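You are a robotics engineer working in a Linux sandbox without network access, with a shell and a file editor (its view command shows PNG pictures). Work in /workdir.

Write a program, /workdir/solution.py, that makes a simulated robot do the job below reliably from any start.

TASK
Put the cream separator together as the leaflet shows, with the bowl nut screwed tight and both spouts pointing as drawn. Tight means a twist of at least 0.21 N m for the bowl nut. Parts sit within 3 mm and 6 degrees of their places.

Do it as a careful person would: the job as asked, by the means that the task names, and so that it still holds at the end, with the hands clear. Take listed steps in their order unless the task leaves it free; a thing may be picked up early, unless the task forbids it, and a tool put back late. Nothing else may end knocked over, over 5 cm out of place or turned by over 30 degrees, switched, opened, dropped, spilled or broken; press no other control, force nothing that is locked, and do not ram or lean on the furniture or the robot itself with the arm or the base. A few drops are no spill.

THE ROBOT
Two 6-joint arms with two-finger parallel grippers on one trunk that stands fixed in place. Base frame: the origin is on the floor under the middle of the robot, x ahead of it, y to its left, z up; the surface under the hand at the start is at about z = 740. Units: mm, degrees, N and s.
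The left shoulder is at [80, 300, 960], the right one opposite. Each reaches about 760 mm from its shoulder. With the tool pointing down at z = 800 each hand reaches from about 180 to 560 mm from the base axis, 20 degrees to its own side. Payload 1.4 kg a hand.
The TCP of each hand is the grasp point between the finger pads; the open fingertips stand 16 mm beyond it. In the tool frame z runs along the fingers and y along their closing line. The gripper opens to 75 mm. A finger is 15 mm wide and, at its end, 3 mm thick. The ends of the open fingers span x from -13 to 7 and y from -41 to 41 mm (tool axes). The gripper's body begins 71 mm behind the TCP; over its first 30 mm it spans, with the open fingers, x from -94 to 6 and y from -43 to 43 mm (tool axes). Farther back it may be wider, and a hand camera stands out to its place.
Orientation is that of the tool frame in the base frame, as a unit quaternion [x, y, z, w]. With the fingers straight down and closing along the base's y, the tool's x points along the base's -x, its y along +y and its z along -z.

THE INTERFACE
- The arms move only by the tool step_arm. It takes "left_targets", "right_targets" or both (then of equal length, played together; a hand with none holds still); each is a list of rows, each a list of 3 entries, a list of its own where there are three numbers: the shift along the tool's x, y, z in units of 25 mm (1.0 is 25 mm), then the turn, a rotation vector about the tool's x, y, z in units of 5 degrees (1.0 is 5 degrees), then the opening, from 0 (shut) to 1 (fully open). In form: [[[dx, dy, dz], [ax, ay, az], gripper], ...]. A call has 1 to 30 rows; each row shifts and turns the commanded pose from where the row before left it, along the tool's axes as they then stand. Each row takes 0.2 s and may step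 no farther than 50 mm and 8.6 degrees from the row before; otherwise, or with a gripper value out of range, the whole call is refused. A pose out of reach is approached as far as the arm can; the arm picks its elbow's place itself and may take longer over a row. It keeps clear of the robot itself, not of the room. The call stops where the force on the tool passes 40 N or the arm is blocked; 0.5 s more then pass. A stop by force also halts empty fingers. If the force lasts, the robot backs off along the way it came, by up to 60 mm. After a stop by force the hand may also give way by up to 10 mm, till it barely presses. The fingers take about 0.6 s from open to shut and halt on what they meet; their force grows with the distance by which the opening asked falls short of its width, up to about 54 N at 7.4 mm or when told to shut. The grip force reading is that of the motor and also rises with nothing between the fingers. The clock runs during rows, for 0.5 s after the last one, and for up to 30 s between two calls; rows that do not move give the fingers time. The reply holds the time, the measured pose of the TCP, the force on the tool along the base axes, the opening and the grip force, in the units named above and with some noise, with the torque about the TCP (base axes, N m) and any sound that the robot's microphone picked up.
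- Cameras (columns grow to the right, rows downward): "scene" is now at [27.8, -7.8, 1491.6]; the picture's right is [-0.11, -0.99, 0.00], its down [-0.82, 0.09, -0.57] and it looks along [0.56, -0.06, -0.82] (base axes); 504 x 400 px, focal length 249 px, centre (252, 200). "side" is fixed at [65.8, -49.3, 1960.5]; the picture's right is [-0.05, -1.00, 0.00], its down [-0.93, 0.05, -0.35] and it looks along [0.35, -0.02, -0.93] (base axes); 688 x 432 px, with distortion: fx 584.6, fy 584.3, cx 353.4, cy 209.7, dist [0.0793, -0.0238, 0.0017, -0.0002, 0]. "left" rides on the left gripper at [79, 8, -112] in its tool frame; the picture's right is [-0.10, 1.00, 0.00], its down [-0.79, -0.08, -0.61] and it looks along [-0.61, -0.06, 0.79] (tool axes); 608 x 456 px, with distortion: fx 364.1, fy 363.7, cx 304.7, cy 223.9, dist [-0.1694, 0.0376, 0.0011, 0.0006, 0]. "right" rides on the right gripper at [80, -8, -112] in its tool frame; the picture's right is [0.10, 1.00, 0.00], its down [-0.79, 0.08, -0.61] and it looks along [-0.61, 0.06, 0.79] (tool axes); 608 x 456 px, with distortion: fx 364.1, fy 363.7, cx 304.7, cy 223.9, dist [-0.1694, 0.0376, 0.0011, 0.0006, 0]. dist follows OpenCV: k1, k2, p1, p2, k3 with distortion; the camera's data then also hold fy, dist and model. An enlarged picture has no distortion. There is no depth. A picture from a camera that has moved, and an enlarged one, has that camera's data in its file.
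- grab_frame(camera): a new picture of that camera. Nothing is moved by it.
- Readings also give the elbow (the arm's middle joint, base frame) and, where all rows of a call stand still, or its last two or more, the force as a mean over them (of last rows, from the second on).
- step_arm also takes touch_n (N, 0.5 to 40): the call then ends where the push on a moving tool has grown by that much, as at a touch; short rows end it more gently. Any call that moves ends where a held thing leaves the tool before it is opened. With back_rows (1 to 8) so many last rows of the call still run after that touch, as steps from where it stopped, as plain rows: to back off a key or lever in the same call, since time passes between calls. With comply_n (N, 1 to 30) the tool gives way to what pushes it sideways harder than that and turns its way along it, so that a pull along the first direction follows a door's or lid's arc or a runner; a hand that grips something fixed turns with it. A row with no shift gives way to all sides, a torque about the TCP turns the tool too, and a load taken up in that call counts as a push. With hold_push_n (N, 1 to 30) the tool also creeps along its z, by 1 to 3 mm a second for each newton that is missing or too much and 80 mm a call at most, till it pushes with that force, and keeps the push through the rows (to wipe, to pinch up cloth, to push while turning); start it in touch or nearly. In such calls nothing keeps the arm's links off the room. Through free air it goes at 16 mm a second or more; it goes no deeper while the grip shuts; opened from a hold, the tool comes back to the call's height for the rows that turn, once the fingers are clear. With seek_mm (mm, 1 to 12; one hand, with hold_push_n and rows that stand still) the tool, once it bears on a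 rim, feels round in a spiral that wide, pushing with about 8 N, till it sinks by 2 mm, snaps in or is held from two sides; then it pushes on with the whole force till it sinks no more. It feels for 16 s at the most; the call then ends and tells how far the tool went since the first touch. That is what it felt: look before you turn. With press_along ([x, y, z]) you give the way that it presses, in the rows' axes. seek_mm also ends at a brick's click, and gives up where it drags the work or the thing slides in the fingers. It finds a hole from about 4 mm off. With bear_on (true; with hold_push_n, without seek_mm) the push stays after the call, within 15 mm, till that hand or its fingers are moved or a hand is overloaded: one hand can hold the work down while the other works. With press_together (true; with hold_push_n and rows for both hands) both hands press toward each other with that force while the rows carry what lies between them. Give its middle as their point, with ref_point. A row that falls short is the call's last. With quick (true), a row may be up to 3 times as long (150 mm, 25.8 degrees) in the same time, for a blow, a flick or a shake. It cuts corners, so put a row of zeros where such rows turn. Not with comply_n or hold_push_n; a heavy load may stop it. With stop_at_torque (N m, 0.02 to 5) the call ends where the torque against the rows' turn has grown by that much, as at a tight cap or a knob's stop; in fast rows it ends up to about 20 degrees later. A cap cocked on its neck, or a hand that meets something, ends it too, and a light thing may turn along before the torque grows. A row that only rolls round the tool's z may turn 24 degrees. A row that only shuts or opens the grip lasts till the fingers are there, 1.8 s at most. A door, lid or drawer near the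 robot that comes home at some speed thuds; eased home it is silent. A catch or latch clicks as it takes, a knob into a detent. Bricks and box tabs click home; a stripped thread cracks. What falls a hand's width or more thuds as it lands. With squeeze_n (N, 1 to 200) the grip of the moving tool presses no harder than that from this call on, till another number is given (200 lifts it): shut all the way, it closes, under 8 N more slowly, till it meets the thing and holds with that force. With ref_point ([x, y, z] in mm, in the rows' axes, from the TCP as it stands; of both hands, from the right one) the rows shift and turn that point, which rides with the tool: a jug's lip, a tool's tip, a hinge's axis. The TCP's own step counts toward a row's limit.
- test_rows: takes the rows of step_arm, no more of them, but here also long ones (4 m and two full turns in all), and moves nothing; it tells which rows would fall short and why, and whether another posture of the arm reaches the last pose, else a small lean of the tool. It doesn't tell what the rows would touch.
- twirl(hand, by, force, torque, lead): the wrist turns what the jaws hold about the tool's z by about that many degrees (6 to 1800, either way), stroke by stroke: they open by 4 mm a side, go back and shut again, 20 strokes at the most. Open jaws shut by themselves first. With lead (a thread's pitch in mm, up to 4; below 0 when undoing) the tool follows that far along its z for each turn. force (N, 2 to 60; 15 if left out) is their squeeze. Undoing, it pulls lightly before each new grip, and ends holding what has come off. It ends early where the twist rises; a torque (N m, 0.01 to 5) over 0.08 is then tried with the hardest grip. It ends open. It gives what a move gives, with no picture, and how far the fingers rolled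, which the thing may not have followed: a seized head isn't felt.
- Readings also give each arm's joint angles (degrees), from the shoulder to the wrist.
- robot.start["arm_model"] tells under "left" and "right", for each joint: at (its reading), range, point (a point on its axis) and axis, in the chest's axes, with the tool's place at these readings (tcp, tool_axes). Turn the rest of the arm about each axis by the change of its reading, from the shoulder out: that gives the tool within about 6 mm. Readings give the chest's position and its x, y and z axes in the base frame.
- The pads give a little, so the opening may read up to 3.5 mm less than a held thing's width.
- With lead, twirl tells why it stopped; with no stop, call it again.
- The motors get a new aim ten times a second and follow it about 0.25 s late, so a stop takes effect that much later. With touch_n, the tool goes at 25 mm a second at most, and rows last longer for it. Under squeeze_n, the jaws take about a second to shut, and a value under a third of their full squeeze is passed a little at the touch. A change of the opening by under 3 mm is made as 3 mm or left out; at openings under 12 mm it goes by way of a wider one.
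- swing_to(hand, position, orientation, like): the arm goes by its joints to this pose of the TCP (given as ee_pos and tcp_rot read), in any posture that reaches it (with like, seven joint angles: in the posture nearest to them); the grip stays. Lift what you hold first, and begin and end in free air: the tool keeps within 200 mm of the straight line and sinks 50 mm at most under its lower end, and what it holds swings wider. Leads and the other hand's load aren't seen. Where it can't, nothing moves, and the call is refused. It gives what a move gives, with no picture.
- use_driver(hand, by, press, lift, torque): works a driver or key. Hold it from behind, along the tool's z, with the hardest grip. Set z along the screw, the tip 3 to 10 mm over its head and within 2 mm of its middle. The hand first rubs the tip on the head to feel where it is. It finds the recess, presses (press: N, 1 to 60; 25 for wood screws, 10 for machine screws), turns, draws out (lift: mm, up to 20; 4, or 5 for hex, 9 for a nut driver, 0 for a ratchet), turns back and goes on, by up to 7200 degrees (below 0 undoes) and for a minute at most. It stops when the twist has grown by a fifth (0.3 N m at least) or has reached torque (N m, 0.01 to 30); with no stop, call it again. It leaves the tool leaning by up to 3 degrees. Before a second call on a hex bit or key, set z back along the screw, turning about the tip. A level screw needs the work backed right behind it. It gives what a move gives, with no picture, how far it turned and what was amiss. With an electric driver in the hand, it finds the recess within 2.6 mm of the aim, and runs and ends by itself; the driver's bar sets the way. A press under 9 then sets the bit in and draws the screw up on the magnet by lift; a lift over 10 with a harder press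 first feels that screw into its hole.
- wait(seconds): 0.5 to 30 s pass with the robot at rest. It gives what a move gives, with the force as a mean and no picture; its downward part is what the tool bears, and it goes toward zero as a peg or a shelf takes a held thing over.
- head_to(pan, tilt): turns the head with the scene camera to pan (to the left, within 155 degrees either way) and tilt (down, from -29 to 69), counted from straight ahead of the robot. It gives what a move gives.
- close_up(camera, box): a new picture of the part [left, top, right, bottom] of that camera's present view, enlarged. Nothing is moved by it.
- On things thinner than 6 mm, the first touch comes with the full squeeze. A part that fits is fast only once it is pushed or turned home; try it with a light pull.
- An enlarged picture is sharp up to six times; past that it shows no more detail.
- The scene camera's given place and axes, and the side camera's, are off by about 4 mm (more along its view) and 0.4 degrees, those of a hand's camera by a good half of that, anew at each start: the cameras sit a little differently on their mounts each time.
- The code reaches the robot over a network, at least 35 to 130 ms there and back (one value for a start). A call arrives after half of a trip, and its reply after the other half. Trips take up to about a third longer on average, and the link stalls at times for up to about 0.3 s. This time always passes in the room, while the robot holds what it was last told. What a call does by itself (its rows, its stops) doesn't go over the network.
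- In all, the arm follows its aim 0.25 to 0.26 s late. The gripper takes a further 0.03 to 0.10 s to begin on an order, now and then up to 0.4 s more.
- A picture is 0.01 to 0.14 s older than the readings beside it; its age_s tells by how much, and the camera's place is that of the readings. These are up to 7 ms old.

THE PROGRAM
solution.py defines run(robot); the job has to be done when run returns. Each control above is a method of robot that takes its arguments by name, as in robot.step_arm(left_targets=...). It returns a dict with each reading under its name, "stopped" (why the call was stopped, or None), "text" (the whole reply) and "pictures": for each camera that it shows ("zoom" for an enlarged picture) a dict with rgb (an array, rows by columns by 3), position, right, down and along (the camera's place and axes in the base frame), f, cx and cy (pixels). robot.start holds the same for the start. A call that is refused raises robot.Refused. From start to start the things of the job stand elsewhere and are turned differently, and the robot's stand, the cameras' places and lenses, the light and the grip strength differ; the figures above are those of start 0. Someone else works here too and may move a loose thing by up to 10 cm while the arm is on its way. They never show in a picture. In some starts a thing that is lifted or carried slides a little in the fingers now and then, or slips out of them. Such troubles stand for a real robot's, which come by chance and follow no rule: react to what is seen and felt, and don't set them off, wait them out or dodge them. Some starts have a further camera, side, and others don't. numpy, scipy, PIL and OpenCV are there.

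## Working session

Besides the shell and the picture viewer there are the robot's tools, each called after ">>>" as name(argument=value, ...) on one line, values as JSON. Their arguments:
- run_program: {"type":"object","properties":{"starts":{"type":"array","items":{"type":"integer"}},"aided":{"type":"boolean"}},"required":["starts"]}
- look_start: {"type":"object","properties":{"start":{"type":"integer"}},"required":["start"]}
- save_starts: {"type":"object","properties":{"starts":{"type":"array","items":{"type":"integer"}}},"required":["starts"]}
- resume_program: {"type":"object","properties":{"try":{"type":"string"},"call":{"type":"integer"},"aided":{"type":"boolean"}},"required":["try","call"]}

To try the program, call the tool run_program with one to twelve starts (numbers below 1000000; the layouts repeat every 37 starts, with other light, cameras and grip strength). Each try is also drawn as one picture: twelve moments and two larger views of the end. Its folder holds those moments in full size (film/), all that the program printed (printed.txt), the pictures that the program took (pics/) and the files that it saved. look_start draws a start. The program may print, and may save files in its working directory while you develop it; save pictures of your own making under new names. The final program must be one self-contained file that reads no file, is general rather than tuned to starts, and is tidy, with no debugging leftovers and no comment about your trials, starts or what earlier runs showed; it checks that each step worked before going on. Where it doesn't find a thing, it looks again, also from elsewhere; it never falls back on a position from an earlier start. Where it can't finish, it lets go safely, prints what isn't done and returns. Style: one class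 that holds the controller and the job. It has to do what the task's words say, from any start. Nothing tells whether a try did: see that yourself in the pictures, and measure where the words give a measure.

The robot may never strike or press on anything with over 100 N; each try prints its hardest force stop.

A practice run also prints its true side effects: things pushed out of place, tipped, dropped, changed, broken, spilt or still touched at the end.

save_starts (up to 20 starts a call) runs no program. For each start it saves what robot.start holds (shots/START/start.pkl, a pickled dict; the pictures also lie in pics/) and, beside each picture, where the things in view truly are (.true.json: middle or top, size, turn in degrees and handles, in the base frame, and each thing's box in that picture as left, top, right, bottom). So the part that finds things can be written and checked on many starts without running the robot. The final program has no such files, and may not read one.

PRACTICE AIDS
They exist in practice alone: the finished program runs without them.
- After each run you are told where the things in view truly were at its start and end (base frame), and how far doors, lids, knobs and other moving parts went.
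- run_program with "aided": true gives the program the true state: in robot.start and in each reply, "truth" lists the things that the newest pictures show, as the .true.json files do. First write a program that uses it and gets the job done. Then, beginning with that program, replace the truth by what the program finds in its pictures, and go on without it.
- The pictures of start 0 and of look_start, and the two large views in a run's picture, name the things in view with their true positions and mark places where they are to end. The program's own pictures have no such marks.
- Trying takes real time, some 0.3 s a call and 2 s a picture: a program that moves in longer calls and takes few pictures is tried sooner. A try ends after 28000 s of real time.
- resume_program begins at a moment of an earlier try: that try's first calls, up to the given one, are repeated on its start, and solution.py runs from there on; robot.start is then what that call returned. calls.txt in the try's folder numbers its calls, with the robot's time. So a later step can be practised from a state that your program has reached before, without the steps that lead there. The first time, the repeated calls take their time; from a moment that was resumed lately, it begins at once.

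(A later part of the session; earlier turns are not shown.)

```bash
cd /workdir/runs; grep 'step \|TEXT\|!!' 020_start0/log.txt | sed 's/  */ /g' | tail -42 | cut -c1-130; for s in 3 12; do grep 'table \|TEXT\|!!\| K \|fitted\| at ' 020_start$s/log.txt | sed 's/  */ /g' | cut -c1-190; done
```

```text
#386 561s step 95.5 tz 0.047 [-2.2 -1. -0.3] [ -0.9 -1.7 181.3] 30.60
#390 565s step 90.5 tz 0.060 [-1. -1.1 -0.3] [ -1.5 -1.6 181.4] 30.20
#394 569s step 85.5 tz 0.067 [-2. -0.9 0.3] [ -1.2 -1.7 181.5] 30.20
#398 573s step 80.5 tz 0.043 [-1.3 -1.2 0.2] [ -1.2 -1.7 181.4] 30.20
#402 576s step 75.6 tz 0.037 [-1.9 -1.3 0.1] [ -1.2 -1.6 181.4] 30.20
#406 580s step 70.5 tz 0.037 [-1.1 -1.2 1. ] [ -1.3 -1.6 181.5] 30.20
#410 584s step 65.4 tz 0.060 [-1.3 -1.1 -0.3] [ -1. -1.5 181.7] 30.20
#414 588s step 60.5 tz 0.027 [-0.7 -1.1 -0.1] [ -1.1 -1.1 181.6] 30.20
#418 592s step 55.4 tz 0.053 [-1.5 -1. 0.4] [ -0.7 -1.4 181.6] 30.20
#422 596s step 50.2 tz 0.037 [-1.7 -1.2 0. ] [ -0.9 -1.3 181.7] 30.20
#426 600s step 45.3 tz 0.037 [-0.9 -1.1 0. ] [ -0.9 -1.2 181.8] 30.20
#430 604s step 40.3 tz 0.057 [-1.1 -0.9 0. ] [ -1. -1.3 182. ] 30.20
#444 619s step -174.5 tz 0.020 [ 2.3 0.1 -0.5] [ -0.4 -0.7 181.1] 30.20
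#448 622s step -179.3 tz 0.050 [1.4 0.8 0.4] [ -0.8 -0.5 180.8] 30.20
#452 626s step 175.7 tz 0.127 [1.1 0.7 0.1] [ -0.4 -1.4 180.7] 30.20
#456 630s step 170.8 tz 0.120 [1.7 1. 0.3] [ -0.7 -1.4 180.4] 30.20
#460 634s step 166.2 tz 0.150 [1.7 0.6 0. ] [ -0.8 -2.2 180.7] 30.20
#464 638s step 161.4 tz 0.170 [ 2.5 0.2 -0.2] [ -0.9 -1.7 180.5] 30.20
#469 642s step 156.8 tz 0.207 [1.8 0.1 0.4] [ -0.9 -1.9 180.4] 30.20
#474 646s step 151.7 tz 0.270 [1.9 0.8 0.1] [ -1.3 -2. 180.6] 29.90
#479 650s step 146.8 tz 0.263 [ 1.3 -0. 0.2] [ -1.2 -2.6 180.4] 29.90
#484 654s step 142.3 tz 0.337 [ 1.5 0.6 -0.7] [ -1.6 -1.7 180.3] 29.90
#489 658s step 137.4 tz 0.370 [ 0.6 -0.7 0.5] [ -1.9 -1.4 180.1] 29.90
#494 662s step 132.9 tz 0.413 [2. 0.3 0.2] [ -1.8 -1.7 180.3] 29.90
#499 666s step 128.3 tz 0.467 [2.2 0.4 0.1] [ -1.9 -1.5 180.3] 29.90
#504 670s step 123.6 tz 0.513 [ 2. -0.4 -0.6] [ -1.8 -1.5 180. ] 29.90
#509 674s step 118.9 tz 0.597 [ 2.2 0. -0.1] [ -1.7 -1.4 180.1] 30.20
#514 678s step 114.3 tz 0.607 [ 1.5 -0.2 -0.1] [ -1.1 -1.6 180.6] 30.20
#519 682s step 109.4 tz 0.657 [ 0.7 -0.9 -0.1] [ -1.8 -1. 180.3] 30.60
#524 686s step 103.8 tz 0.600 [-1.3 -2.1 -0.2] [ -1.6 -0.9 180.3] 31.00
#529 690s step 98.2 tz 0.530 [-0.5 -1.5 0.2] [ -1.5 -1. 180.6] 31.00
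#534 694s step 91.7 tz 0.250 [-1. -1.2 0.2] [ -0.4 -2.1 180.6] 30.60
#539 698s step 87.6 tz 0.340 [-1.5 -2. 0.4] [ -1.4 -1.2 180.9] 29.90
#544 702s step 83.3 tz 0.507 [-1.8 -1.6 -0.1] [ -1.7 -0.5 180.9] 30.20
#549 706s step 79.1 tz 0.610 [-0.3 -1.8 0.5] [ -1.6 -0.3 181.1] 30.20
#554 710s step 74.1 tz 0.653 [-1.2 -2.2 -0.3] [ -2. -0.2 180.9] 30.60
#559 714s step 68.6 tz 0.607 [-1.5 -2.3 0.2] [ -2.8 -0.1 181.2] 31.00
#564 718s step 62.7 tz 0.503 [-1.5 -0.9 -0.3] [ -3.3 0.6 181.2] 31.00
#569 722s step 57.1 tz 0.210 [-0.8 -1.5 -0.1] [ -1.9 0.1 181.3] 30.60
#574 726s step 52.4 tz 0.373 [-1.7 -2.1 -0.2] [ -1.5 -0.4 181.4] 29.90
#579 730s step 48.3 tz 0.500 [-1.7 -2.3 0. ] [ -1.7 -0.1 181.7] 30.20
#584 734s step 43.8 tz 0.597 [-1.3 -2.1 0.2] [ -1.8 0.9 181.7] 30.20
#92 187s at [ 1.3 1.2 110.9] lean [-0.5 -0.2] F[ 0.7 -0.1 -0.4] T[0.01, 0.03, 0.06] o3.1
#93 188s at [ 1.1 -0.1 106.7] lean [-0.5 0.2] F[-0.2 -0.6 -0.6] T[-0.01, 0.03, -0.01] o3.1
#94 190s at [ 1.5 1. 106.6] lean [-0.7 0.2] F[ 0.2 -0.1 1.8] T[-0.02, 0.24, -0.06] o3.1
#95 192s at [ 1.4 1.2 106.4] lean [-0.7 0.3] F[0.9 0.5 2.9] T[-0.04, 0.3, -0.02] o3.1
#101 197s measure_fitted right milk -> [-0. -0.5 -0.2]
#112 217s !! pick RuntimeError('it is not where it was expected')
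#138 245s !! pick RuntimeError('it is not where it was expected')
#164 278s !! pick RuntimeError('it is not where it was expected')
#196 321s !! pick RuntimeError('it is not where it was expected')
#248 387s at [ -0.4 -0. 159.9] lean [-0.1 -0.1] F[1.2 1.3 0.4] T[0.0, 0.02, -0.01] o2.9
#249 388s at [ -0.9 -0.3 157.6] lean [-0. -0.1] F[0.9 0.4 1.1] T[0.01, 0.04, 0.01] o2.9
#255 393s measure_fitted right cream -> [-1. -0.9 0.2]
#277 421s at [ 0.4 0.3 185. ] lean [ 0. -0.1] F[-0.8 0.4 0.2] T[-0.07, 0.05, 0.0] o2.6
#283 425s measure_fitted right chamber -> [-0.1 -0.1 0.7]
#313 460s at [ 1.3 0.4 194.5] lean [-0.3 -0. ] F[1.7 0.6 0.4] T[-0.03, 0.03, 0.02] o12.7
#319 465s measure_fitted right float -> [0.5 0. 1.8]
#331 484s table [-1.3 1.9 4.8] [-0.23, 1.24, 0.07, -0.31, -0.13, 0.05] [-0.01, 1.38, 0.19, -1.59, 0.0, 0.01] [-0.7 2.4 1.1]
#336 490s table [-4.2 3.4 11.8] [-0.03, 3.03, 0.14, -0.79, -0.03, 0.03] [-0.01, 2.72, 0.41, -3.17, 0.01, 0.01] [-0.7 2.4 0.9]
#341 495s table [-5.9 4.8 19.1] [-0.04, 5.11, 0.68, -1.03, -0.05, 0.01] [-0.03, 4.08, 0.62, -4.74, 0.01, 0.03] [-0.7 2.4 0.7]
#346 501s table [-8.7 6.9 26.7] [-0.05, 7.0, 0.73, -1.57, -0.07, 0.02] [0.01, 5.42, 0.83, -6.35, -0.02, 0.03] [-1. 2.3 0.4]
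#347 506s TEXT ['stops so far: 1, the hardest at 42 N']
RuntimeError: stopped in row 2 (left hand): the force on the tool passed its limit at 42 N (the readings are from after the stop); the commanded pose is now the measured one
#93 180s at [ 3.2 0.7 110.1] lean [-0.7 -0. ] F[-0.5 -0.9 0.4] T[-0.03, -0.02, 0.06] o2.4
#94 181s at [ 1.6 0.4 108. ] lean [-0.5 0. ] F[-0.4 -1.2 0.3] T[-0.02, 0.01, 0.05] o2.4
#95 183s at [ 0.6 0.8 104.6] lean [-0.5 -0.1] F[0. 0.1 0.4] T[-0.1, 0.12, 0.05] o2.4
#101 188s measure_fitted right milk -> [-0.1 0.5 -0.4]
#104 201s !! pick RuntimeError('it is not where it was expected')
#145 247s at [ -0.3 -2. 161.5] lean [-0.3 0.8] F[ 3.7 -3.3 1.2] T[0.0, 0.06, 0.01] o2.4
#146 248s at [ -0.1 -2.1 160.5] lean [-0.4 0.9] F[ 2. -1.4 1.1] T[-0.03, 0.02, -0.01] o2.4
#147 250s at [ -0.9 -1.3 158.6] lean [-0.5 0.7] F[-0.4 0.2 -0.1] T[0.01, -0.04, 0.0] o2.4
#148 252s at [ 0.2 -2.2 158.2] lean [-0.8 1. ] F[ 2.4 -1.6 1.3] T[0.05, 0.12, 0.0] o2.4
#154 257s measure_fitted left cream -> [ 0.1 -0.2 -0.4]
#172 289s at [ 0.7 -0. 185.4] lean [-0.2 -0.1] F[ 0.3 1.5 -0.6] T[0.02, 0.08, 0.03] o3.1
#178 294s measure_fitted right chamber -> [ 0.9 -0.1 0.7]
#205 324s at [ 0.7 0.1 195. ] lean [-0.3 -0.1] F[2.2 0.8 0.6] T[0.0, 0.01, 0.01] o12.9
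#206 324s at [ 1.6 0.5 193.5] lean [-0.5 -0.1] F[0.9 1.4 0.3] T[-0.03, 0.0, -0.02] o12.9
#212 329s measure_fitted right float -> [0.4 0.1 1.2]
#224 348s table [-2.4 1.4 4.9] [0.27, 1.08, -0.13, -0.34, 0.15, -0.05] [-0.04, 1.42, 0.19, -1.59, 0.01, 0.06] [-0.3 0.7 0.5]
#229 353s table [-4.4 4.1 13.1] [0.17, 3.16, 0.19, -0.62, 0.15, -0.03] [-0.02, 2.85, 0.43, -3.3, -0.11, 0.09] [-0.4 0.9 -0.2]
#234 358s table [-6. 6.9 21.1] [-0.07, 5.21, 0.56, -0.86, 0.05, -0.0] [-0.03, 4.26, 0.66, -4.94, -0.08, 0.17] [-0.5 0.8 -0.9]
#239 364s table [-7.2 8.4 28.2] [-0.12, 7.12, 1.16, -0.93, 0.06, -0.01] [-0.03, 5.58, 0.87, -6.62, -0.07, 0.22] [-1. 1.2 -2.3]
#240 369s TEXT ['stops so far: 1, the hardest at 45 N']
RuntimeError: stopped in row 2 (left hand): the force on the tool passed its limit at 45 N (the readings are from after the stop); the commanded pose is now the measured one
```

```bash
cd /workdir; ls; ls src dev runs; wc -l src/*; cat src/a_geo.py src/b_shapes.py
```

```text
dev
mont.py
pics
runs
shots
solution.py
src
start0
t.py
v
dev:
b.sh
ba.py
build.sh
c1.pkl
c19.pkl
c8.pkl
cal0.py
col.pkl
col.py
core0.py
corner.py
dbg.py
dry.py
e1.py
e2.py
e3.py
e4.py
e5.py
e6.py
e7.py
e8.py
ed.py
feas.py
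fitk.py
keep.pkl
kin.py
lay.pkl
lay.py
mk.sh
mot.py
off.py
prof.py
r1.py
r2.py
r3.py
sfm.py
sfm_005_start0.pkl
sfm_005_start2.pkl
sfm_005_start3.pkl
slides.py
sol.py
sv.py
t.py
truth.pkl
tv0.pkl
tv2.pkl
tv3.pkl
util.py
v006.pkl
x.npy

runs:
003_start0
004_start0
005_start0
005_start2
005_start3
006_start0
007_start0
007_start2
007_start3
008_start0
008_start3
009_start0
010_start0
011_start0
012_start0
013_start0
014_start0
015_start0
016_start0
017_start0
017_start1
017_start16
017_start19
017_start24
017_start4
017_start5
017_start8
018_start0
018_start1
018_start3
019_start0
019_start1
019_start10
019_start12
019_start2
019_start4
019_start6
019_start8
020_start0
020_start12
020_start3

src:
a_geo.py
b_shapes.py
c_pics.py
d_parts.py
e_see.py
f_find.py
g_move.py
h_plan.py
j_job.py
  210 src/a_geo.py
  179 src/b_shapes.py
  120 src/c_pics.py
   44 src/d_parts.py
  238 src/e_see.py
  126 src/f_find.py
  148 src/g_move.py
   88 src/h_plan.py
  293 src/j_job.py
 1446 total
"""Put the cream separator together.

Both arms are calibrated from pictures of the parts. Each part is then measured,
gripped, measured again in the hand, lowered to its seat and checked there.
Units are mm, degrees, N and s; poses are 4 x 4 matrices in the base frame.
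"""
from itertools import product
from types import SimpleNamespace as Record

import cv2
import numpy as np
from numpy.linalg import inv, norm
from scipy.spatial import ConvexHull
from scipy.spatial.transform import Rotation

# ------------------------------------------------------------------ geometry

UP = np.array([0.0, 0.0, 1.0])


def rot(vector):
    return cv2.Rodrigues(np.radians(np.asarray(vector, float)))[0]


def rotvec(matrix):
    return Rotation.from_matrix(matrix[:3, :3]).as_rotvec(degrees=True)


def pose(position=(0, 0, 0), turn=(0, 0, 0)):
    matrix = np.eye(4)
    matrix[:3, :3] = turn if np.ndim(turn) == 2 else rot(turn)
    matrix[:3, 3] = position
    return matrix


def nudge(change):
    """The pose of a six-vector: a turn, then a shift."""
    return pose(change[3:], change[:3])


def apply(matrix, points):
    return np.asarray(points) @ matrix[:3, :3].T + matrix[:3, 3]


def raised(matrix, height):
    return pose(height * UP) @ matrix


def swung(matrix, centre, angle):
    """A pose turned about the vertical through a centre."""
    return pose(centre, angle * UP) @ pose(-np.asarray(centre)) @ matrix


def blend(start, end, share):
    turn = rot(share * rotvec(end @ inv(start))) @ start[:3, :3]
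    return pose(start[:3, 3] + share * (end - start)[:3, 3], turn)


def unit(vectors):
    return vectors / np.maximum(norm(vectors, axis=-1, keepdims=True), 1e-9)


def bearing(vector):
    return np.degrees(np.arctan2(vector[1], vector[0]))


def lean(matrix):
    return np.degrees(np.arccos(np.clip(matrix[2, 2], -1, 1)))


def wrap(angle):
    return (angle + 180) % 360 - 180


def local_twists(matrix):
    """World twists (columns) of small turns and shifts along a pose's own axes."""
    axes = matrix[:3, :3].T
    spin = np.radians(axes)
    return np.block([[spin, np.cross(matrix[:3, 3], spin)], [np.zeros((3, 3)), axes]]).T


# ------------------------------------------------------------------ the arms

HANDS = ("left", "right")
OTHER = {"left": "right", "right": "left"}
SHOULDER = {"left": np.array([60.0, 300, 960]), "right": np.array([60.0, -300, 960])}
JOINT_SIGN = {"left": np.array([-1, 1, 1, 1, 1, 1]), "right": np.array([1, 1, 1, 1, -1, -1])}
JOINT_ZERO = np.array([0, 0, 90, 90, 90, 0])
JOINT_LOW = np.array([-140, -80, -84, -170, -80, -112])
JOINT_HIGH = np.array([140, 112, 80, -5, 80, 112])
STICTION = np.array([0.08, 0.55, 0.25, 0.15, 0.2, 0.15])
FLEX = np.array([0, 0.042, 0.035, 0.2, 0.45, 0.3])
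BACKLASH = np.array([-0.13, -0.03, 0, -0.015, -0.03, -0.03])
LINKS = [(0, 0, 0), (20, 0, 0), (0, 0, 264), (245, 0, 60), (0, 0, -74), (0, 0, 0)]
AXES = np.eye(3)[[2, 1, 1, 1, 0, 2]]
MASSES = np.array([0, 1.4, 1.0, 0.45, 0.4, 0.8])
MASS_CENTRES = np.array([(0, 0, 0), (0, 0, 130), (120, 0, 55), (0, 0, -50), (0, 0, -10), (-10, 0, -80)])
FLANGE_TO_TOOL = pose((-44, 0, -166.3), (0, 180, 0))
MOUNT = {"left": pose((79.15, 7.35, -111.49), (-28.43, -31.35, 91.72)),
         "right": pose((79.5, -7.71, -112.14), (-30.57, -27.7, 81.08))}
PARK = {"left": np.array([75.0, -10, 10, -25, 0, 0]), "right": np.array([-75.0, -10, 10, -25, 0, 0])}
SPAN = 75.0


def chain(hand, angles):
    """The frames of the six joints and of the tool."""
    frames = [pose(SHOULDER[hand])]
    for link, axis, angle in zip(LINKS, AXES, angles):
        frames.append(frames[-1] @ pose(link, axis * angle))
    return np.array(frames[1:] + [frames[-1] @ FLANGE_TO_TOOL])


def forward(hand, angles):
    return chain(hand, angles)[-1]


def inverse(hand, tool):
    """The elbow-up joint angles for a tool pose, or None beyond reach."""
    flange = tool @ inv(FLANGE_TO_TOOL)
    wrist = flange[:3, 3] - SHOULDER[hand]
    swing = bearing(wrist)
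    turn = rot(-swing * UP) @ flange[:3, :3]
    pitch = np.arctan2(turn[0, 2], turn[2, 2])
    out, rise = norm(wrist[:2]) - 20 + 74 * np.sin(pitch), wrist[2] + 74 * np.cos(pitch)
    upper, fore, reach = 264, np.hypot(245, 60), np.hypot(out, rise)
    if not 30 < reach < upper + fore - 0.2:
        return None
    lift = np.arctan2(out, rise) - np.arccos((upper**2 + reach**2 - fore**2) / (2 * upper * reach))
    elbow = np.arcsin((upper**2 + fore**2 - reach**2) / (2 * upper * fore)) + np.arctan2(60, 245)
    side, roll = -np.arcsin(np.clip(turn[1, 2], -1, 1)), np.arctan2(turn[1, 0], turn[1, 1])
    return np.r_[swing, np.degrees([lift, elbow, pitch - lift - elbow, side, roll])]


def joint_twists(frames):
    """World twists (columns) of one degree at each joint."""
    spin = np.radians(np.einsum("jab,jb->ja", frames[:6, :3, :3], AXES))
    return np.c_[spin, np.cross(frames[:6, :3, 3], spin)].T


def jacobian(frames, point):
    """Turn (degrees) and shift of a point on the tool for one degree at each joint."""
    twists = joint_twists(frames)
    return np.r_[np.degrees(twists[:3]), twists[3:] + np.cross(twists[:3].T, point).T]


def gravity(frames):
    """The torque of the arm's weight about each joint (N m)."""
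    centres = np.einsum("jab,jb->ja", frames[:6, :3, :3], MASS_CENTRES) + frames[:6, :3, 3]
    twists = np.degrees(joint_twists(frames))
    rise = twists[5, :, None] + np.outer(twists[0], centres[:, 1]) - np.outer(twists[1], centres[:, 0])
    return -9.81e-3 * np.triu(rise) @ MASSES


def read_joints(reply, hand):
    """Joint angles, refined by the finer reading of the tool's pose."""
    angles = (np.delete(reply[hand + "_joint angles"], 2) - JOINT_ZERO) * JOINT_SIGN[hand]
    tool = pose(reply[hand + "_ee_pos"], Rotation.from_quat(reply[hand + "_tcp_rot"]).as_matrix())
    frames = chain(hand, angles)
    error = np.r_[rotvec(tool @ inv(frames[-1])), (tool - frames[-1])[:3, 3]]
    slope = jacobian(frames, tool[:3, 3])
    weighted = slope.T / np.repeat([0.06, 0.08], 3) ** 2
    return angles + np.linalg.solve(weighted @ slope + np.eye(6) / 0.035**2, weighted @ error)


def room(angles):
    """How far the joints are from the ends of their working range."""
    return min((angles - JOINT_LOW).min(), (JOINT_HIGH - angles).min())


def spare_reach(angles):
    """How much farther the wrist could go from the shoulder."""
    return 516 * (1 - np.cos(np.radians(angles[2] + 76.2) / 2))


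def lifted(hand, angles, height, stiffness):
    """A like posture with the tool at least so high, drawn in or, the less the stiffer, tipped up as needed."""
    tool, outward = forward(hand, angles), rot(angles[0] * UP)
    for pull, tip in sorted(product(range(0, 250, 30), range(0, 50, 8)), key=lambda pair: pair[0] + stiffness * pair[1]):
        position = tool[:3, 3] + max(0, height - tool[2, 3]) * UP - pull * outward[:, 0]
        higher = inverse(hand, pose(position, rot(-tip * outward[:, 1]) @ tool[:3, :3]))
        if higher is not None and room(higher) > min(room(angles), 0) - 0.1:
            return higher
    return angles


def paced(hand, corners):
    """Postures one row apart along a polygon in joint space, starting and ending gently."""
    dense = np.vstack([np.linspace(a, b, 5, endpoint=False) for a, b in zip(corners, corners[1:])] + corners[-1:])
    tools = [forward(hand, angles) for angles in dense]
    time = np.cumsum([0] + [max(norm((b - a)[:3, 3]) / 34, norm(rotvec(inv(a) @ b)) / 7.5) for a, b in zip(tools, tools[1:])])
    count = int(time[-1]) + 3
    way = np.cumsum([0] + [min(3, i + 1, count - i) for i in range(count)] + [0])
    return np.array([np.interp(way / way[-1] * time[-1], time, joint) for joint in dense.T]).T


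def hand_balls(hand, opening):
    """Balls (x, y, z, radius) that fill the fingers, the gripper's body and its camera."""
    balls = [(81, MOUNT[hand][1, 3], -115, 18), (50, 0, -122, 13), (22, 0, -122, 13), (-44, 0, -125, 45), (-44, 0, -166, 45)]
    balls += product((-76, -44, -12), (-27, 0, 27), [-86], [22])
    for z in (14.5, 11, 7, 2, -4, -11, -19, -28, -39, -52, -64):
        half = np.interp(z, (-53, -13, 15), (12, 3.8, 1.5))
        back = np.interp(z, (-53, -18, 15), (-94, -38, -4.5))
        for x in np.linspace(back + half, 6.5 - half, int((6.5 - back) / (2.2 * half))):
            balls += [(x, side * (opening / 2 + half), z, half) for side in (1, -1)]
    return np.array(balls)


def slanted(position, heading, tilt):
    """The tool pointing down, with its tip swung out by a tilt toward a heading."""
    return pose(position, rot(heading * UP) @ rot((0, 180 - tilt, 0)))


# ------------------------------------------------------------------ shapes

TABLE = 740.0
PERCH = {"disc": 23, "neck": 23, "ring": 9, "plug": 16}
PEGS = np.array([(x, y, 0) for x in (-41, 41) for y in (123, 41, -41, -123)])
PARTS = ("bottom", "ring", "cone") + ("disc",) * 7 + ("neck", "hood", "nut", "milk", "cream", "chamber", "float", "tank", "plug")
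SEARCH_ORDER = ("tank", "milk", "cream", "chamber", "float", "plug", "disc", "neck", "bottom", "hood", "cone", "ring", "nut")
POINTED = {"base": 16, "rest": 90, "milk": 180, "cream": 180}


def box(x, y, z):
    return np.array(list(product(x, y, z)), float)


def polyline(*points):
    return list(zip(points, points[1:]))


def rectangle(x, y, z):
    return polyline((x[0], y[0], z), (x[1], y[0], z), (x[1], y[1], z), (x[0], y[1], z), (x[0], y[0], z))


def shape(colour, profile=(), smooth=(), lines=(), blocks=(), patches=()):
    """A turned profile (radius, height), with straight edges and convex blocks added.

    The profile runs anticlockwise; its corners listed in smooth show no edge.
    Patches are points on the blocks that show the colour too.
    """
    profile = np.array(profile, float).reshape(-1, 2)
    corners = np.vstack([np.c_[side * profile[:, 0], 0 * profile[:, 0], profile[:, 1]] for side in (1, -1)] + list(blocks))
    middle = (corners.min(0) + corners.max(0)) / 2
    return Record(colour=colour, profile=profile, smooth=smooth, lines=np.array(lines, float).reshape(-1, 2, 3),
                  blocks=blocks, hulls=[np.unique(ConvexHull(block).equations.round(5), axis=0) for block in blocks],
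                  patches=np.reshape(patches, (-1, 3)), middle=middle, bound=norm(corners - middle, axis=1).max(),
                  radius=profile[:, 0].max(initial=0), height=corners[:, 2].max())


def cup(colour, height, inside, **extras):
    """One of the parts that stack on the base's rim."""
    wall = [(47.8, 0), (49.6, 0), (52, 3.1), (52, 6.5), (56, 6.5), (56, height), (54.2, height), (52.4, height - 2.1)]
    return shape(colour, wall + inside + [(47.8, 0)], smooth=(0, 6), **extras)


def spout(colour, height, inside, root, tip):
    """A cup with a channel along x, given by the height of its underside at its root and tip."""
    def along(y, z):
        return np.r_[box([55], y, root + np.array(z)), box([122.3], y, tip + np.array(z))]

    lines = [along([side * y], [z]) for side in (1, -1) for y, z in ((9, 0), (9, 16), (6.8, 16))]
    lines += [box([122.3], [9 * side], (tip, tip + 16)) for side in (1, -1)]
    blocks = [along((-8.9, 8.9), (0.1, 2)), along((6.9, 8.9), (0.1, 15.9)), along((-6.9, -8.9), (0.1, 15.9))]
    patches = [np.linspace(*along([side * y], [z]), 8)[1:] for side in (1, -1) for y, z in ((9.2, 8), (6.6, 9), (2, 2.3))]
    return cup(colour, height, inside, lines=lines, blocks=blocks, patches=patches)


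def finger(side):
    """A finger, with its pad in the plane y = 0."""
    mirror = np.array([1, side, 1])
    tip, waist = box((-4.5, 6.5), (0, 3.3), [15.8]), box((-33, 6.5), (1, 8.2), [-13])
    knee, root = box((-62, 6.5), (2, 18.2), [-37]), box((-94, 6.5), (3, 25), (-53, -70))
    lines = [((6.5, 3.8, 12), (6.5, 7.6, -10)), ((6.5, 10.3, -18), (6.5, 21.95, -46)),
             ((-6.5, 0, 13), (-14, 0, 5)), ((-24, 0.55, -5), (-44, 2.05, -24))]
    return shape("black", lines=np.array(lines) * mirror,
                 blocks=[np.r_[a, b] * mirror for a, b in polyline(tip, waist, knee, root)])


SHAPES = {
    "base": shape("red", [(0, 0), (70, 7.6), (57, 100), (56.9, 111.5), (54, 111.6), (52.5, 109.5), (52.5, 99.5), (12, 99.6),
                          (12.2, 105.6), (6.4, 105.6), (6.5, 112.8), (3.3, 118.4), (0, 120)], smooth=(2,),
                  lines=rectangle((-79.7, 79.7), (-79.7, 79.7), 5.6), blocks=[box((-79, 79), (-79, 79), (0, 5))]),
    "bottom": shape("steel", [(0, 0), (34.9, 0.1), (35.1, 10.3), (33.5, 10.2), (31.9, 8.7), (31.8, 4.5), (10.9, 4.4), (10.9, 16.4),
                              (7, 16.5), (7, 77), (5.4, 79.5), (0, 79.5)], smooth=(3,)),
    "ring": shape("black", [(27.2, 0), (30.3, 0), (30.9, 0.6), (31, 3.2), (30.3, 4), (27.2, 4), (26.5, 3.3), (26.5, 0.6), (27.2, 0)],
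                  smooth=(0, 1, 4, 5, 8)),
    "cone": shape("white", [(22, 0), (24.25, 0.3), (15.1, 8), (10.6, 8), (10.6, 32.5), (8.3, 38.5), (7.3, 38.4), (7.4, 6), (22, 0)],
                  smooth=(0, 2, 5, 7, 8)),
    "disc": shape("steel", [(24, 0), (26, 0.6), (15.4, 9.8), (10.9, 9.8), (10.9, 8), (15, 8), (24, 0)], smooth=(0, 4, 5, 6)),
    "neck": shape("brass", [(24, 0), (26, 0.6), (15.4, 9.8), (13.5, 9.8), (13.6, 20.6), (10.9, 20.6), (10.8, 8), (15, 8), (24, 0)],
                  smooth=(0, 7, 8)),
    "hood": shape("steel", [(29, 0), (31.3, 0.2), (31.4, 34.3), (17.5, 46.7), (17.6, 58), (7.3, 58.4), (7.3, 55), (15, 55), (15, 45),
                            (29, 33), (29, 0)], smooth=(0, 6, 7, 8, 9, 10)),
    "nut": shape("brass", [(7.2, 0), (15.7, 0.3), (15.9, 10.5), (14.9, 11.6), (7.2, 11.6), (7.2, 0)], smooth=(0, 5)),
    "milk": spout("blue", 58.5, [(52.6, 41), (24.5, 54.6), (25, 51.7), (48, 40.3)], 38, 31.2),
    "cream": spout("yellow", 33.5, [(52.6, 14.5), (21.7, 19.5), (21.8, 17), (48, 13)], 12, 3.1),
    "chamber": cup("white", 42.6, [(52.6, 9.3), (34, 9.3), (34, 18.5), (31, 18.5), (31, 9.3), (4.3, 9.3), (4.5, 6.5), (48, 6.5)]),
    "float": shape("orange", [(0, 0), (26.4, 0), (29, 2.6), (29, 9.6), (26, 12.6), (7, 12.6), (7, 24.6), (5.5, 26.1), (0, 26.1)]),
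    "tank": shape("steel", [(47.8, 0), (49.6, 0), (52, 3.1), (52, 6.5), (57, 6.5), (73, 14), (84, 30), (88, 50), (88.2, 84.1),
                            (85.3, 84.1), (85, 50), (81, 31), (71, 16), (55, 9), (10, 9), (10, 28), (7, 28), (5.7, 25),
                            (5.7, 6), (48, 6), (47.8, 0)], smooth=(0, 4, 5, 6, 7, 10, 11, 12, 13)),
    "plug": shape("green", [(0, 0), (3.5, 0), (5.5, 4), (5.5, 17), (10, 17), (10, 18.8), (4.4, 22.9), (4.5, 67.4), (9, 71.5),
                            (9, 89.5), (0, 90)]),
    "rack": shape(None, [(12, 12), (12, 34), (6.5, 34), (6.5, 12)],
                  blocks=[box((-80, 80), (-162, 162), (0, 12))] + [peg + box((-6, 6), (-6, 6), (12, 37)) for peg in PEGS]),
    "rest": shape(None, lines=rectangle((-37, 37), (9, 16), 9) + rectangle((-37, 37), (-16, -9), 9),
                  blocks=[box((-37, 37), (-16, 16), (0, 8.8))]),
    "finger+": finger(1),
    "finger-": finger(-1),
    "stand": shape(None, blocks=[box((-100, 169), (-429, 429), (700, 854))]),
    "shoulder": shape(None, [(0, -200), (88, -200), (88, 75), (0, 75)]),
    "palm": shape(None, blocks=[box((-94, 6.5), (-43, 43), (-64, -100))]),
}


def outline(form, eye, step):
    """Points, tangents and surface normals along a shape's edges and its silhouette from an eye."""
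    rows = [np.zeros((0, 9))]
    sides = np.diff(form.profile, axis=0)
    normals = unit(sides[:, ::-1] * (1, -1))
    facing = np.arctan2(eye[1], eye[0])

    def turned(angle, *sections):
        return [np.c_[r * np.cos(angle), r * np.sin(angle), z + 0 * angle] for r, z in sections]

    for i, corner in enumerate(form.profile):
        if corner[0] > 1 and i not in form.smooth:
            angle = facing + np.linspace(0, 2 * np.pi, int(np.clip(2 * np.pi * corner[0] / step, 10, 120)), endpoint=False)
            point, normal = turned(angle, corner, unit(normals[max(i - 1, 0):i + 1].sum(0)))
            rows.append(np.c_[point, -np.sin(angle), np.cos(angle), 0 * angle, normal])
    for corner, side, normal in zip(form.profile, sides, normals):
        if normal[0] > 0.01 and norm(side) > 2.5:
            cosine = (corner[0] - normal[1] * (eye[2] - corner[1]) / normal[0]) / max(norm(eye[:2]), 1e-6)
            if abs(cosine) < 1:
                count = int(max(1, 1.5 * norm(side) / step))
                section = corner + np.outer(np.tile(np.arange(count) + 0.5, 2) / count, side)
                angle = facing + np.arccos(cosine) * np.repeat((1, -1), count)
                rows.append(np.hstack(turned(angle, section.T, unit(side), normal)))
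    for start, end in form.lines:
        count = int(max(1, norm(end - start) / step))
        point = start + np.outer((np.arange(count) + 0.5) / count, end - start)
        rows.append(np.c_[point, np.tile(unit(end - start), (count, 1)), 15 * unit(eye - point)])
    return np.split(np.vstack(rows), 3, axis=1)


def surface(form, count):
    """Points spread evenly over the turned surface, just outside it."""
    sides = np.diff(form.profile, axis=0)
    area = np.r_[0, np.cumsum(norm(sides, axis=1) * (form.profile[1:, 0] + form.profile[:-1, 0]))]
    along = np.interp((np.arange(count) + 0.5) / count * area[-1], area, np.arange(len(area)))
    index = along.astype(int)
    r, z = (form.profile[index] + sides[index] * (along % 1)[:, None] + 0.2 * unit(sides[index, ::-1] * (1, -1))).T
    angle = 2.39996 * np.arange(count)
    return np.r_[np.c_[r * np.cos(angle), r * np.sin(angle), z], form.patches]


def hides(form, eye, points):
    """Which points a shape hides from an eye, all in the shape's frame."""
    hidden = np.zeros(len(points), bool)
    rays = unit(eye - points)
    near = np.flatnonzero(norm(np.cross(form.middle - points, rays), axis=1) < form.bound + 1)
    if len(near) and len(form.profile):
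        (px, py, pz), (dx, dy, dz) = points[near].T[..., None], rays[near].T[..., None]
        (r0, z0), (dr, rise) = form.profile[:-1].T, np.diff(form.profile, axis=0).T
        rise = np.where(abs(rise) < 0.01, 0.01, rise)
        radius, growth = r0 + dr / rise * (pz - z0), dr / rise * dz
        a, b, c = dx**2 + dy**2 - growth**2, px * dx + py * dy - radius * growth, px**2 + py**2 - radius**2
        square = b * b - a * c
        for sign in (1, -1):
            way = (sign * np.sqrt(abs(square)) - b) / (a + 1e-12)
            hidden[near] |= ((square > 0) & (way > 0.05) & (abs((pz + way * dz - z0) / rise - 0.5) <= 0.5)
                             & (way < norm(eye - points[near], axis=1)[:, None])).any(1)
    for hull in form.hulls if len(near) else ():
        here, there = points[near] @ hull[:, :3].T + hull[:, 3], hull[:, :3] @ eye + hull[:, 3]
        way = here / (here - there + 1e-12)
        hidden[near] |= np.where(here > there, way, 0).max(1, initial=0) < np.where(here < there, way, 1).min(1, initial=1)
    return hidden


def distance(form, points):
    """The distance of points from a shape's surface; at its blocks a lower bound."""
    gaps = [(points @ hull[:, :3].T + hull[:, 3]).max(1) for hull in form.hulls]
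    if len(form.profile):
        (r0, z0), (dr, dz) = form.profile[:-1].T, np.diff(form.profile, axis=0).T
        r, z = np.hypot(points[:, :1], points[:, 1:2]) - r0, points[:, 2:] - z0
        share = np.clip((r * dr + z * dz) / (dr**2 + dz**2), 0, 1)
        inside = (((z >= 0) != (z >= dz)) & ((z * dr - r * dz) * dz > 0)).sum(1) % 2
        gaps.append(np.hypot(r - share * dr, z - share * dz).min(1) * (1 - 2 * inside))
    return np.min(gaps, axis=0)
```

```bash
cd /workdir; cat src/c_pics.py src/d_parts.py
```

```text
# ------------------------------------------------------------------ pictures

# Brightness, redness and yellowness against the table's wood: the middle and the spread.
COLOURS = {
    "red": ((-0.85, 0.68, 0.17), (0.9, 0.37, 0.35)),
    "orange": ((-0.2, 0.36, 0.4), (0.7, 0.24, 0.45)),
    "yellow": ((-0.3, 0.0, 0.42), (0.8, 0.14, 0.33)),
    "brass": ((-0.45, 0.12, 0.7), (1.0, 0.27, 0.55)),
    "green": ((-0.55, -0.48, -0.17), (0.8, 0.33, 0.33)),
    "blue": ((-0.7, -0.42, -0.78), (1.1, 0.33, 0.45)),
    "white": ((0.15, -0.11, -0.29), (0.75, 0.13, 0.22)),
    "steel": ((0.0, -0.13, -0.32), (1.0, 0.16, 0.29)),
    "black": ((-1.5, 0.0, -0.05), (0.95, 0.3, 0.5)),
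}
EDGE_BIAS = 0.2


def unknown(spread):
    """Quantities to be estimated, with their prior spread about zero."""
    return Record(value=np.zeros(len(spread)), spread=np.maximum(spread, 1e-3))


def body(kind, anchor, spread=(0, 0, 0, 15, 15, 0), hand=None):
    """A thing whose pose is anchor, a fitted change, then offset; in a hand, counted from its tool."""
    return Record(kind=kind, form=SHAPES[kind], anchor=anchor, change=unknown(spread), offset=np.eye(4), hand=hand)


def set_down(thing, place, spread=(0, 0, 0, 0, 0, 0)):
    thing.anchor, thing.change, thing.offset, thing.hand = place, unknown(spread), np.eye(4), None


def placed(thing):
    return thing.anchor @ nudge(thing.change.value) @ thing.offset


def spot(thing):
    return placed(thing)[:3, 3]


def without(things, *others):
    return [thing for thing in things if not any(thing is other for other in others)]


def grid(*ranges):
    return np.stack(np.meshgrid(*ranges, indexing="ij"), -1).reshape(-1, len(ranges)).astype(float)


def steps(reach, step):
    return np.arange(-int(reach / step), int(reach / step) + 1) * step


def project(lens, points):
    depth = np.maximum(points[..., 2], 1)
    x, y = points[..., 0] / depth, points[..., 1] / depth
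    if lens.get("dist") is not None:
        k1, k2, p1, p2, k3 = map(float, lens["dist"])
        square = np.minimum(x * x + y * y, 2)
        gain = 1 + square * (k1 + square * (k2 + square * k3)) + 2 * p1 * y + 2 * p2 * x
        x, y = x * gain + p2 * square, y * gain + p1 * square
    return np.stack([x * lens["f"] + lens["cx"] - 0.5, y * lens.get("fy", lens["f"]) + lens["cy"] - 0.5], -1)


def in_picture(lens, points, border=4):
    pixels = project(lens, points)
    size = np.array(lens["rgb"].shape[1::-1])
    return (points[..., 2] > 30) & (pixels > border).all(-1) & (pixels < size - 1 - border).all(-1)


def across(lens, to_camera, points, tangents):
    """The pixels of edge points and the edges' normals in the picture."""
    pixels = project(lens, apply(to_camera, points))
    along = unit(project(lens, apply(to_camera, points + 0.01 * tangents)) - pixels)
    return pixels, along[:, ::-1] * (1, -1)


def sample(image, pixels):
    pixels = pixels.astype(np.float32, copy=False)
    return np.concatenate([cv2.remap(image, pixels[i:i + 30000], None, cv2.INTER_LINEAR) for i in range(0, len(pixels), 30000)])


def tones(rgb, floor=60):
    """Logarithmic brightness, redness and yellowness; the floor damps the grain of dark pixels."""
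    logs = cv2.GaussianBlur(rgb + np.float32(floor), (0, 0), 0.7)
    return cv2.transform(np.log(logs, out=logs), np.array([[1 / 3, 1 / 3, 1 / 3], [1, -1, 0], [0.5, 0.5, -1]]))


def edge_field(rgb, blur):
    """Edge strength and direction, as a vector at twice the edge's angle."""
    field, power = np.zeros((*rgb.shape[:2], 2), np.float32), 0.12**2
    for channel in cv2.split(tones(rgb)):
        gx, gy = (cv2.Sobel(channel, -1, *order, scale=0.25) for order in ((1, 0), (0, 1)))
        field[..., 0] += gx * gx - gy * gy
        field[..., 1] += 2 * gx * gy
        power += gx * gx + gy * gy
    field *= float(np.hypot(1, 0.7 * blur)) / power[..., None]
    return cv2.GaussianBlur(field, (0, 0), blur)


def colour_field(rgb, colour, wood):
    middle, spread = np.array(COLOURS[colour])
    excess = cv2.transform(tones(rgb, 12), np.c_[np.diag(1 / spread), -(middle + wood) / spread])
    return 1 / (1 + np.einsum("ijk,ijk->ij", excess, excess) ** 3)


def find_edges(image, pixels, normals, reach):
    """The offsets and strengths of the four strongest edges along each normal."""
    line = np.arange(-reach - 2, reach + 3)
    spots = pixels[:, None] + line[:, None] * normals[:, None]
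    limit = np.array(image.shape[1::-1]) - 1
    strip = np.array([sample(image, np.clip(spots + k * normals[:, None, ::-1] * (1, -1), 0, limit)) for k in range(-2, 3)])
    mean = strip.mean(0)
    slope = norm(mean[:, 2:] - mean[:, :-2], axis=2)
    crossing = norm(strip[3] - strip[1], axis=2)[:, 2:-2]
    before, here, after = slope[:, :-2], slope[:, 1:-1], slope[:, 2:]
    peak = (here > before) & (here >= after) & (here > 0.035) & (crossing < 0.6 * here + 0.02)
    offset = line[2:-2] + peak * 0.5 * (before - after) / np.minimum(before - 2 * here + after, -1e-9)
    best = np.argsort(-here * peak, axis=1)[:, :4]
    return np.take_along_axis(offset, best, 1), np.take_along_axis(here * peak, best, 1)


# ------------------------------------------------------------------ handling


def handling(height, point, width, opening, force, seat, stops, wall=0.0, drop=0.0, tilts=(15, 70), heading=None):
    """How a part is taken and fitted.

    It is gripped at a height over its foot, with a point of the tool, across its axis or on
    a wall at that radius. Its foot pauses at the stops, and is let go a drop above its seat;
    these heights count from the table. A heading is counted from the base's.
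    """
    return Record(**locals())


HANDLING = {
    "bottom": handling(34, (1, 0, 8), 14, 42, 200, 105.7, [126]),
    "ring": handling(2, (2, 0, 12), 4, 18, 10, 110.5, [192, 128], wall=28.8, drop=10, tilts=(10, 45)),
    "cone": handling(20, (0, 0, 8), 21, 45, 25, 122.8, [188]),
    "disc": handling(1, (2, 0, 10), 52, 66, 10, 123.8, [188, 158], drop=5, tilts=(5, 45)),
    "neck": handling(17.5, (2, 0, 10), 27, 45, 15, 144.8, [188, 158], tilts=(5, 55)),
    "hood": handling(53.5, (2, 0, 9), 35, 55, 30, 114.8, [190, 138]),
    "nut": handling(7.5, (3, 0, 11), 32, 48, 14, 185, [190], tilts=(5, 45)),
    "milk": handling(53.5, (0, 0, 10), 4, 17, 200, 105, [192, 118], wall=54.3, heading=90),
    "cream": handling(27, (0, 0, 8), 4, 18, 200, 157, [192, 170], wall=54.3, heading=-90),
    "chamber": handling(33, (-1, 0, 7), 4, 20, 200, 184, [197], wall=54.3),
    "float": handling(20.5, (2, 0, 10), 14, 34, 20, 193.3, [232, 208], tilts=(5, 55)),
    "tank": handling(71, (-3, 0, 3), 4, 22, 200, 220, [270, 233], wall=86.7),
    "plug": handling(81, (1, 0, 8), 18, 38, 25, 231, [254]),
}
TWISTS = {"bottom": 65, "nut": 70}
PITCH = 2.0


def grasp(kind, foot, heading, tilt, side):
    """The tool's pose for gripping an upright part."""
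    way = HANDLING[kind]
    return slanted(foot + way.height * UP, heading, tilt) @ pose((0, side * way.wall, 0) - np.array(way.point))


def approach(kind, tool, steep=False):
    """The tool's poses for a look at a part, just above it, and in its grasp."""
    above = raised(tool, min(SHAPES[kind].height - HANDLING[kind].height + 17, 36))
    return raised(above, 25) if steep else above @ pose((0, 0, -45)), above, tool
```

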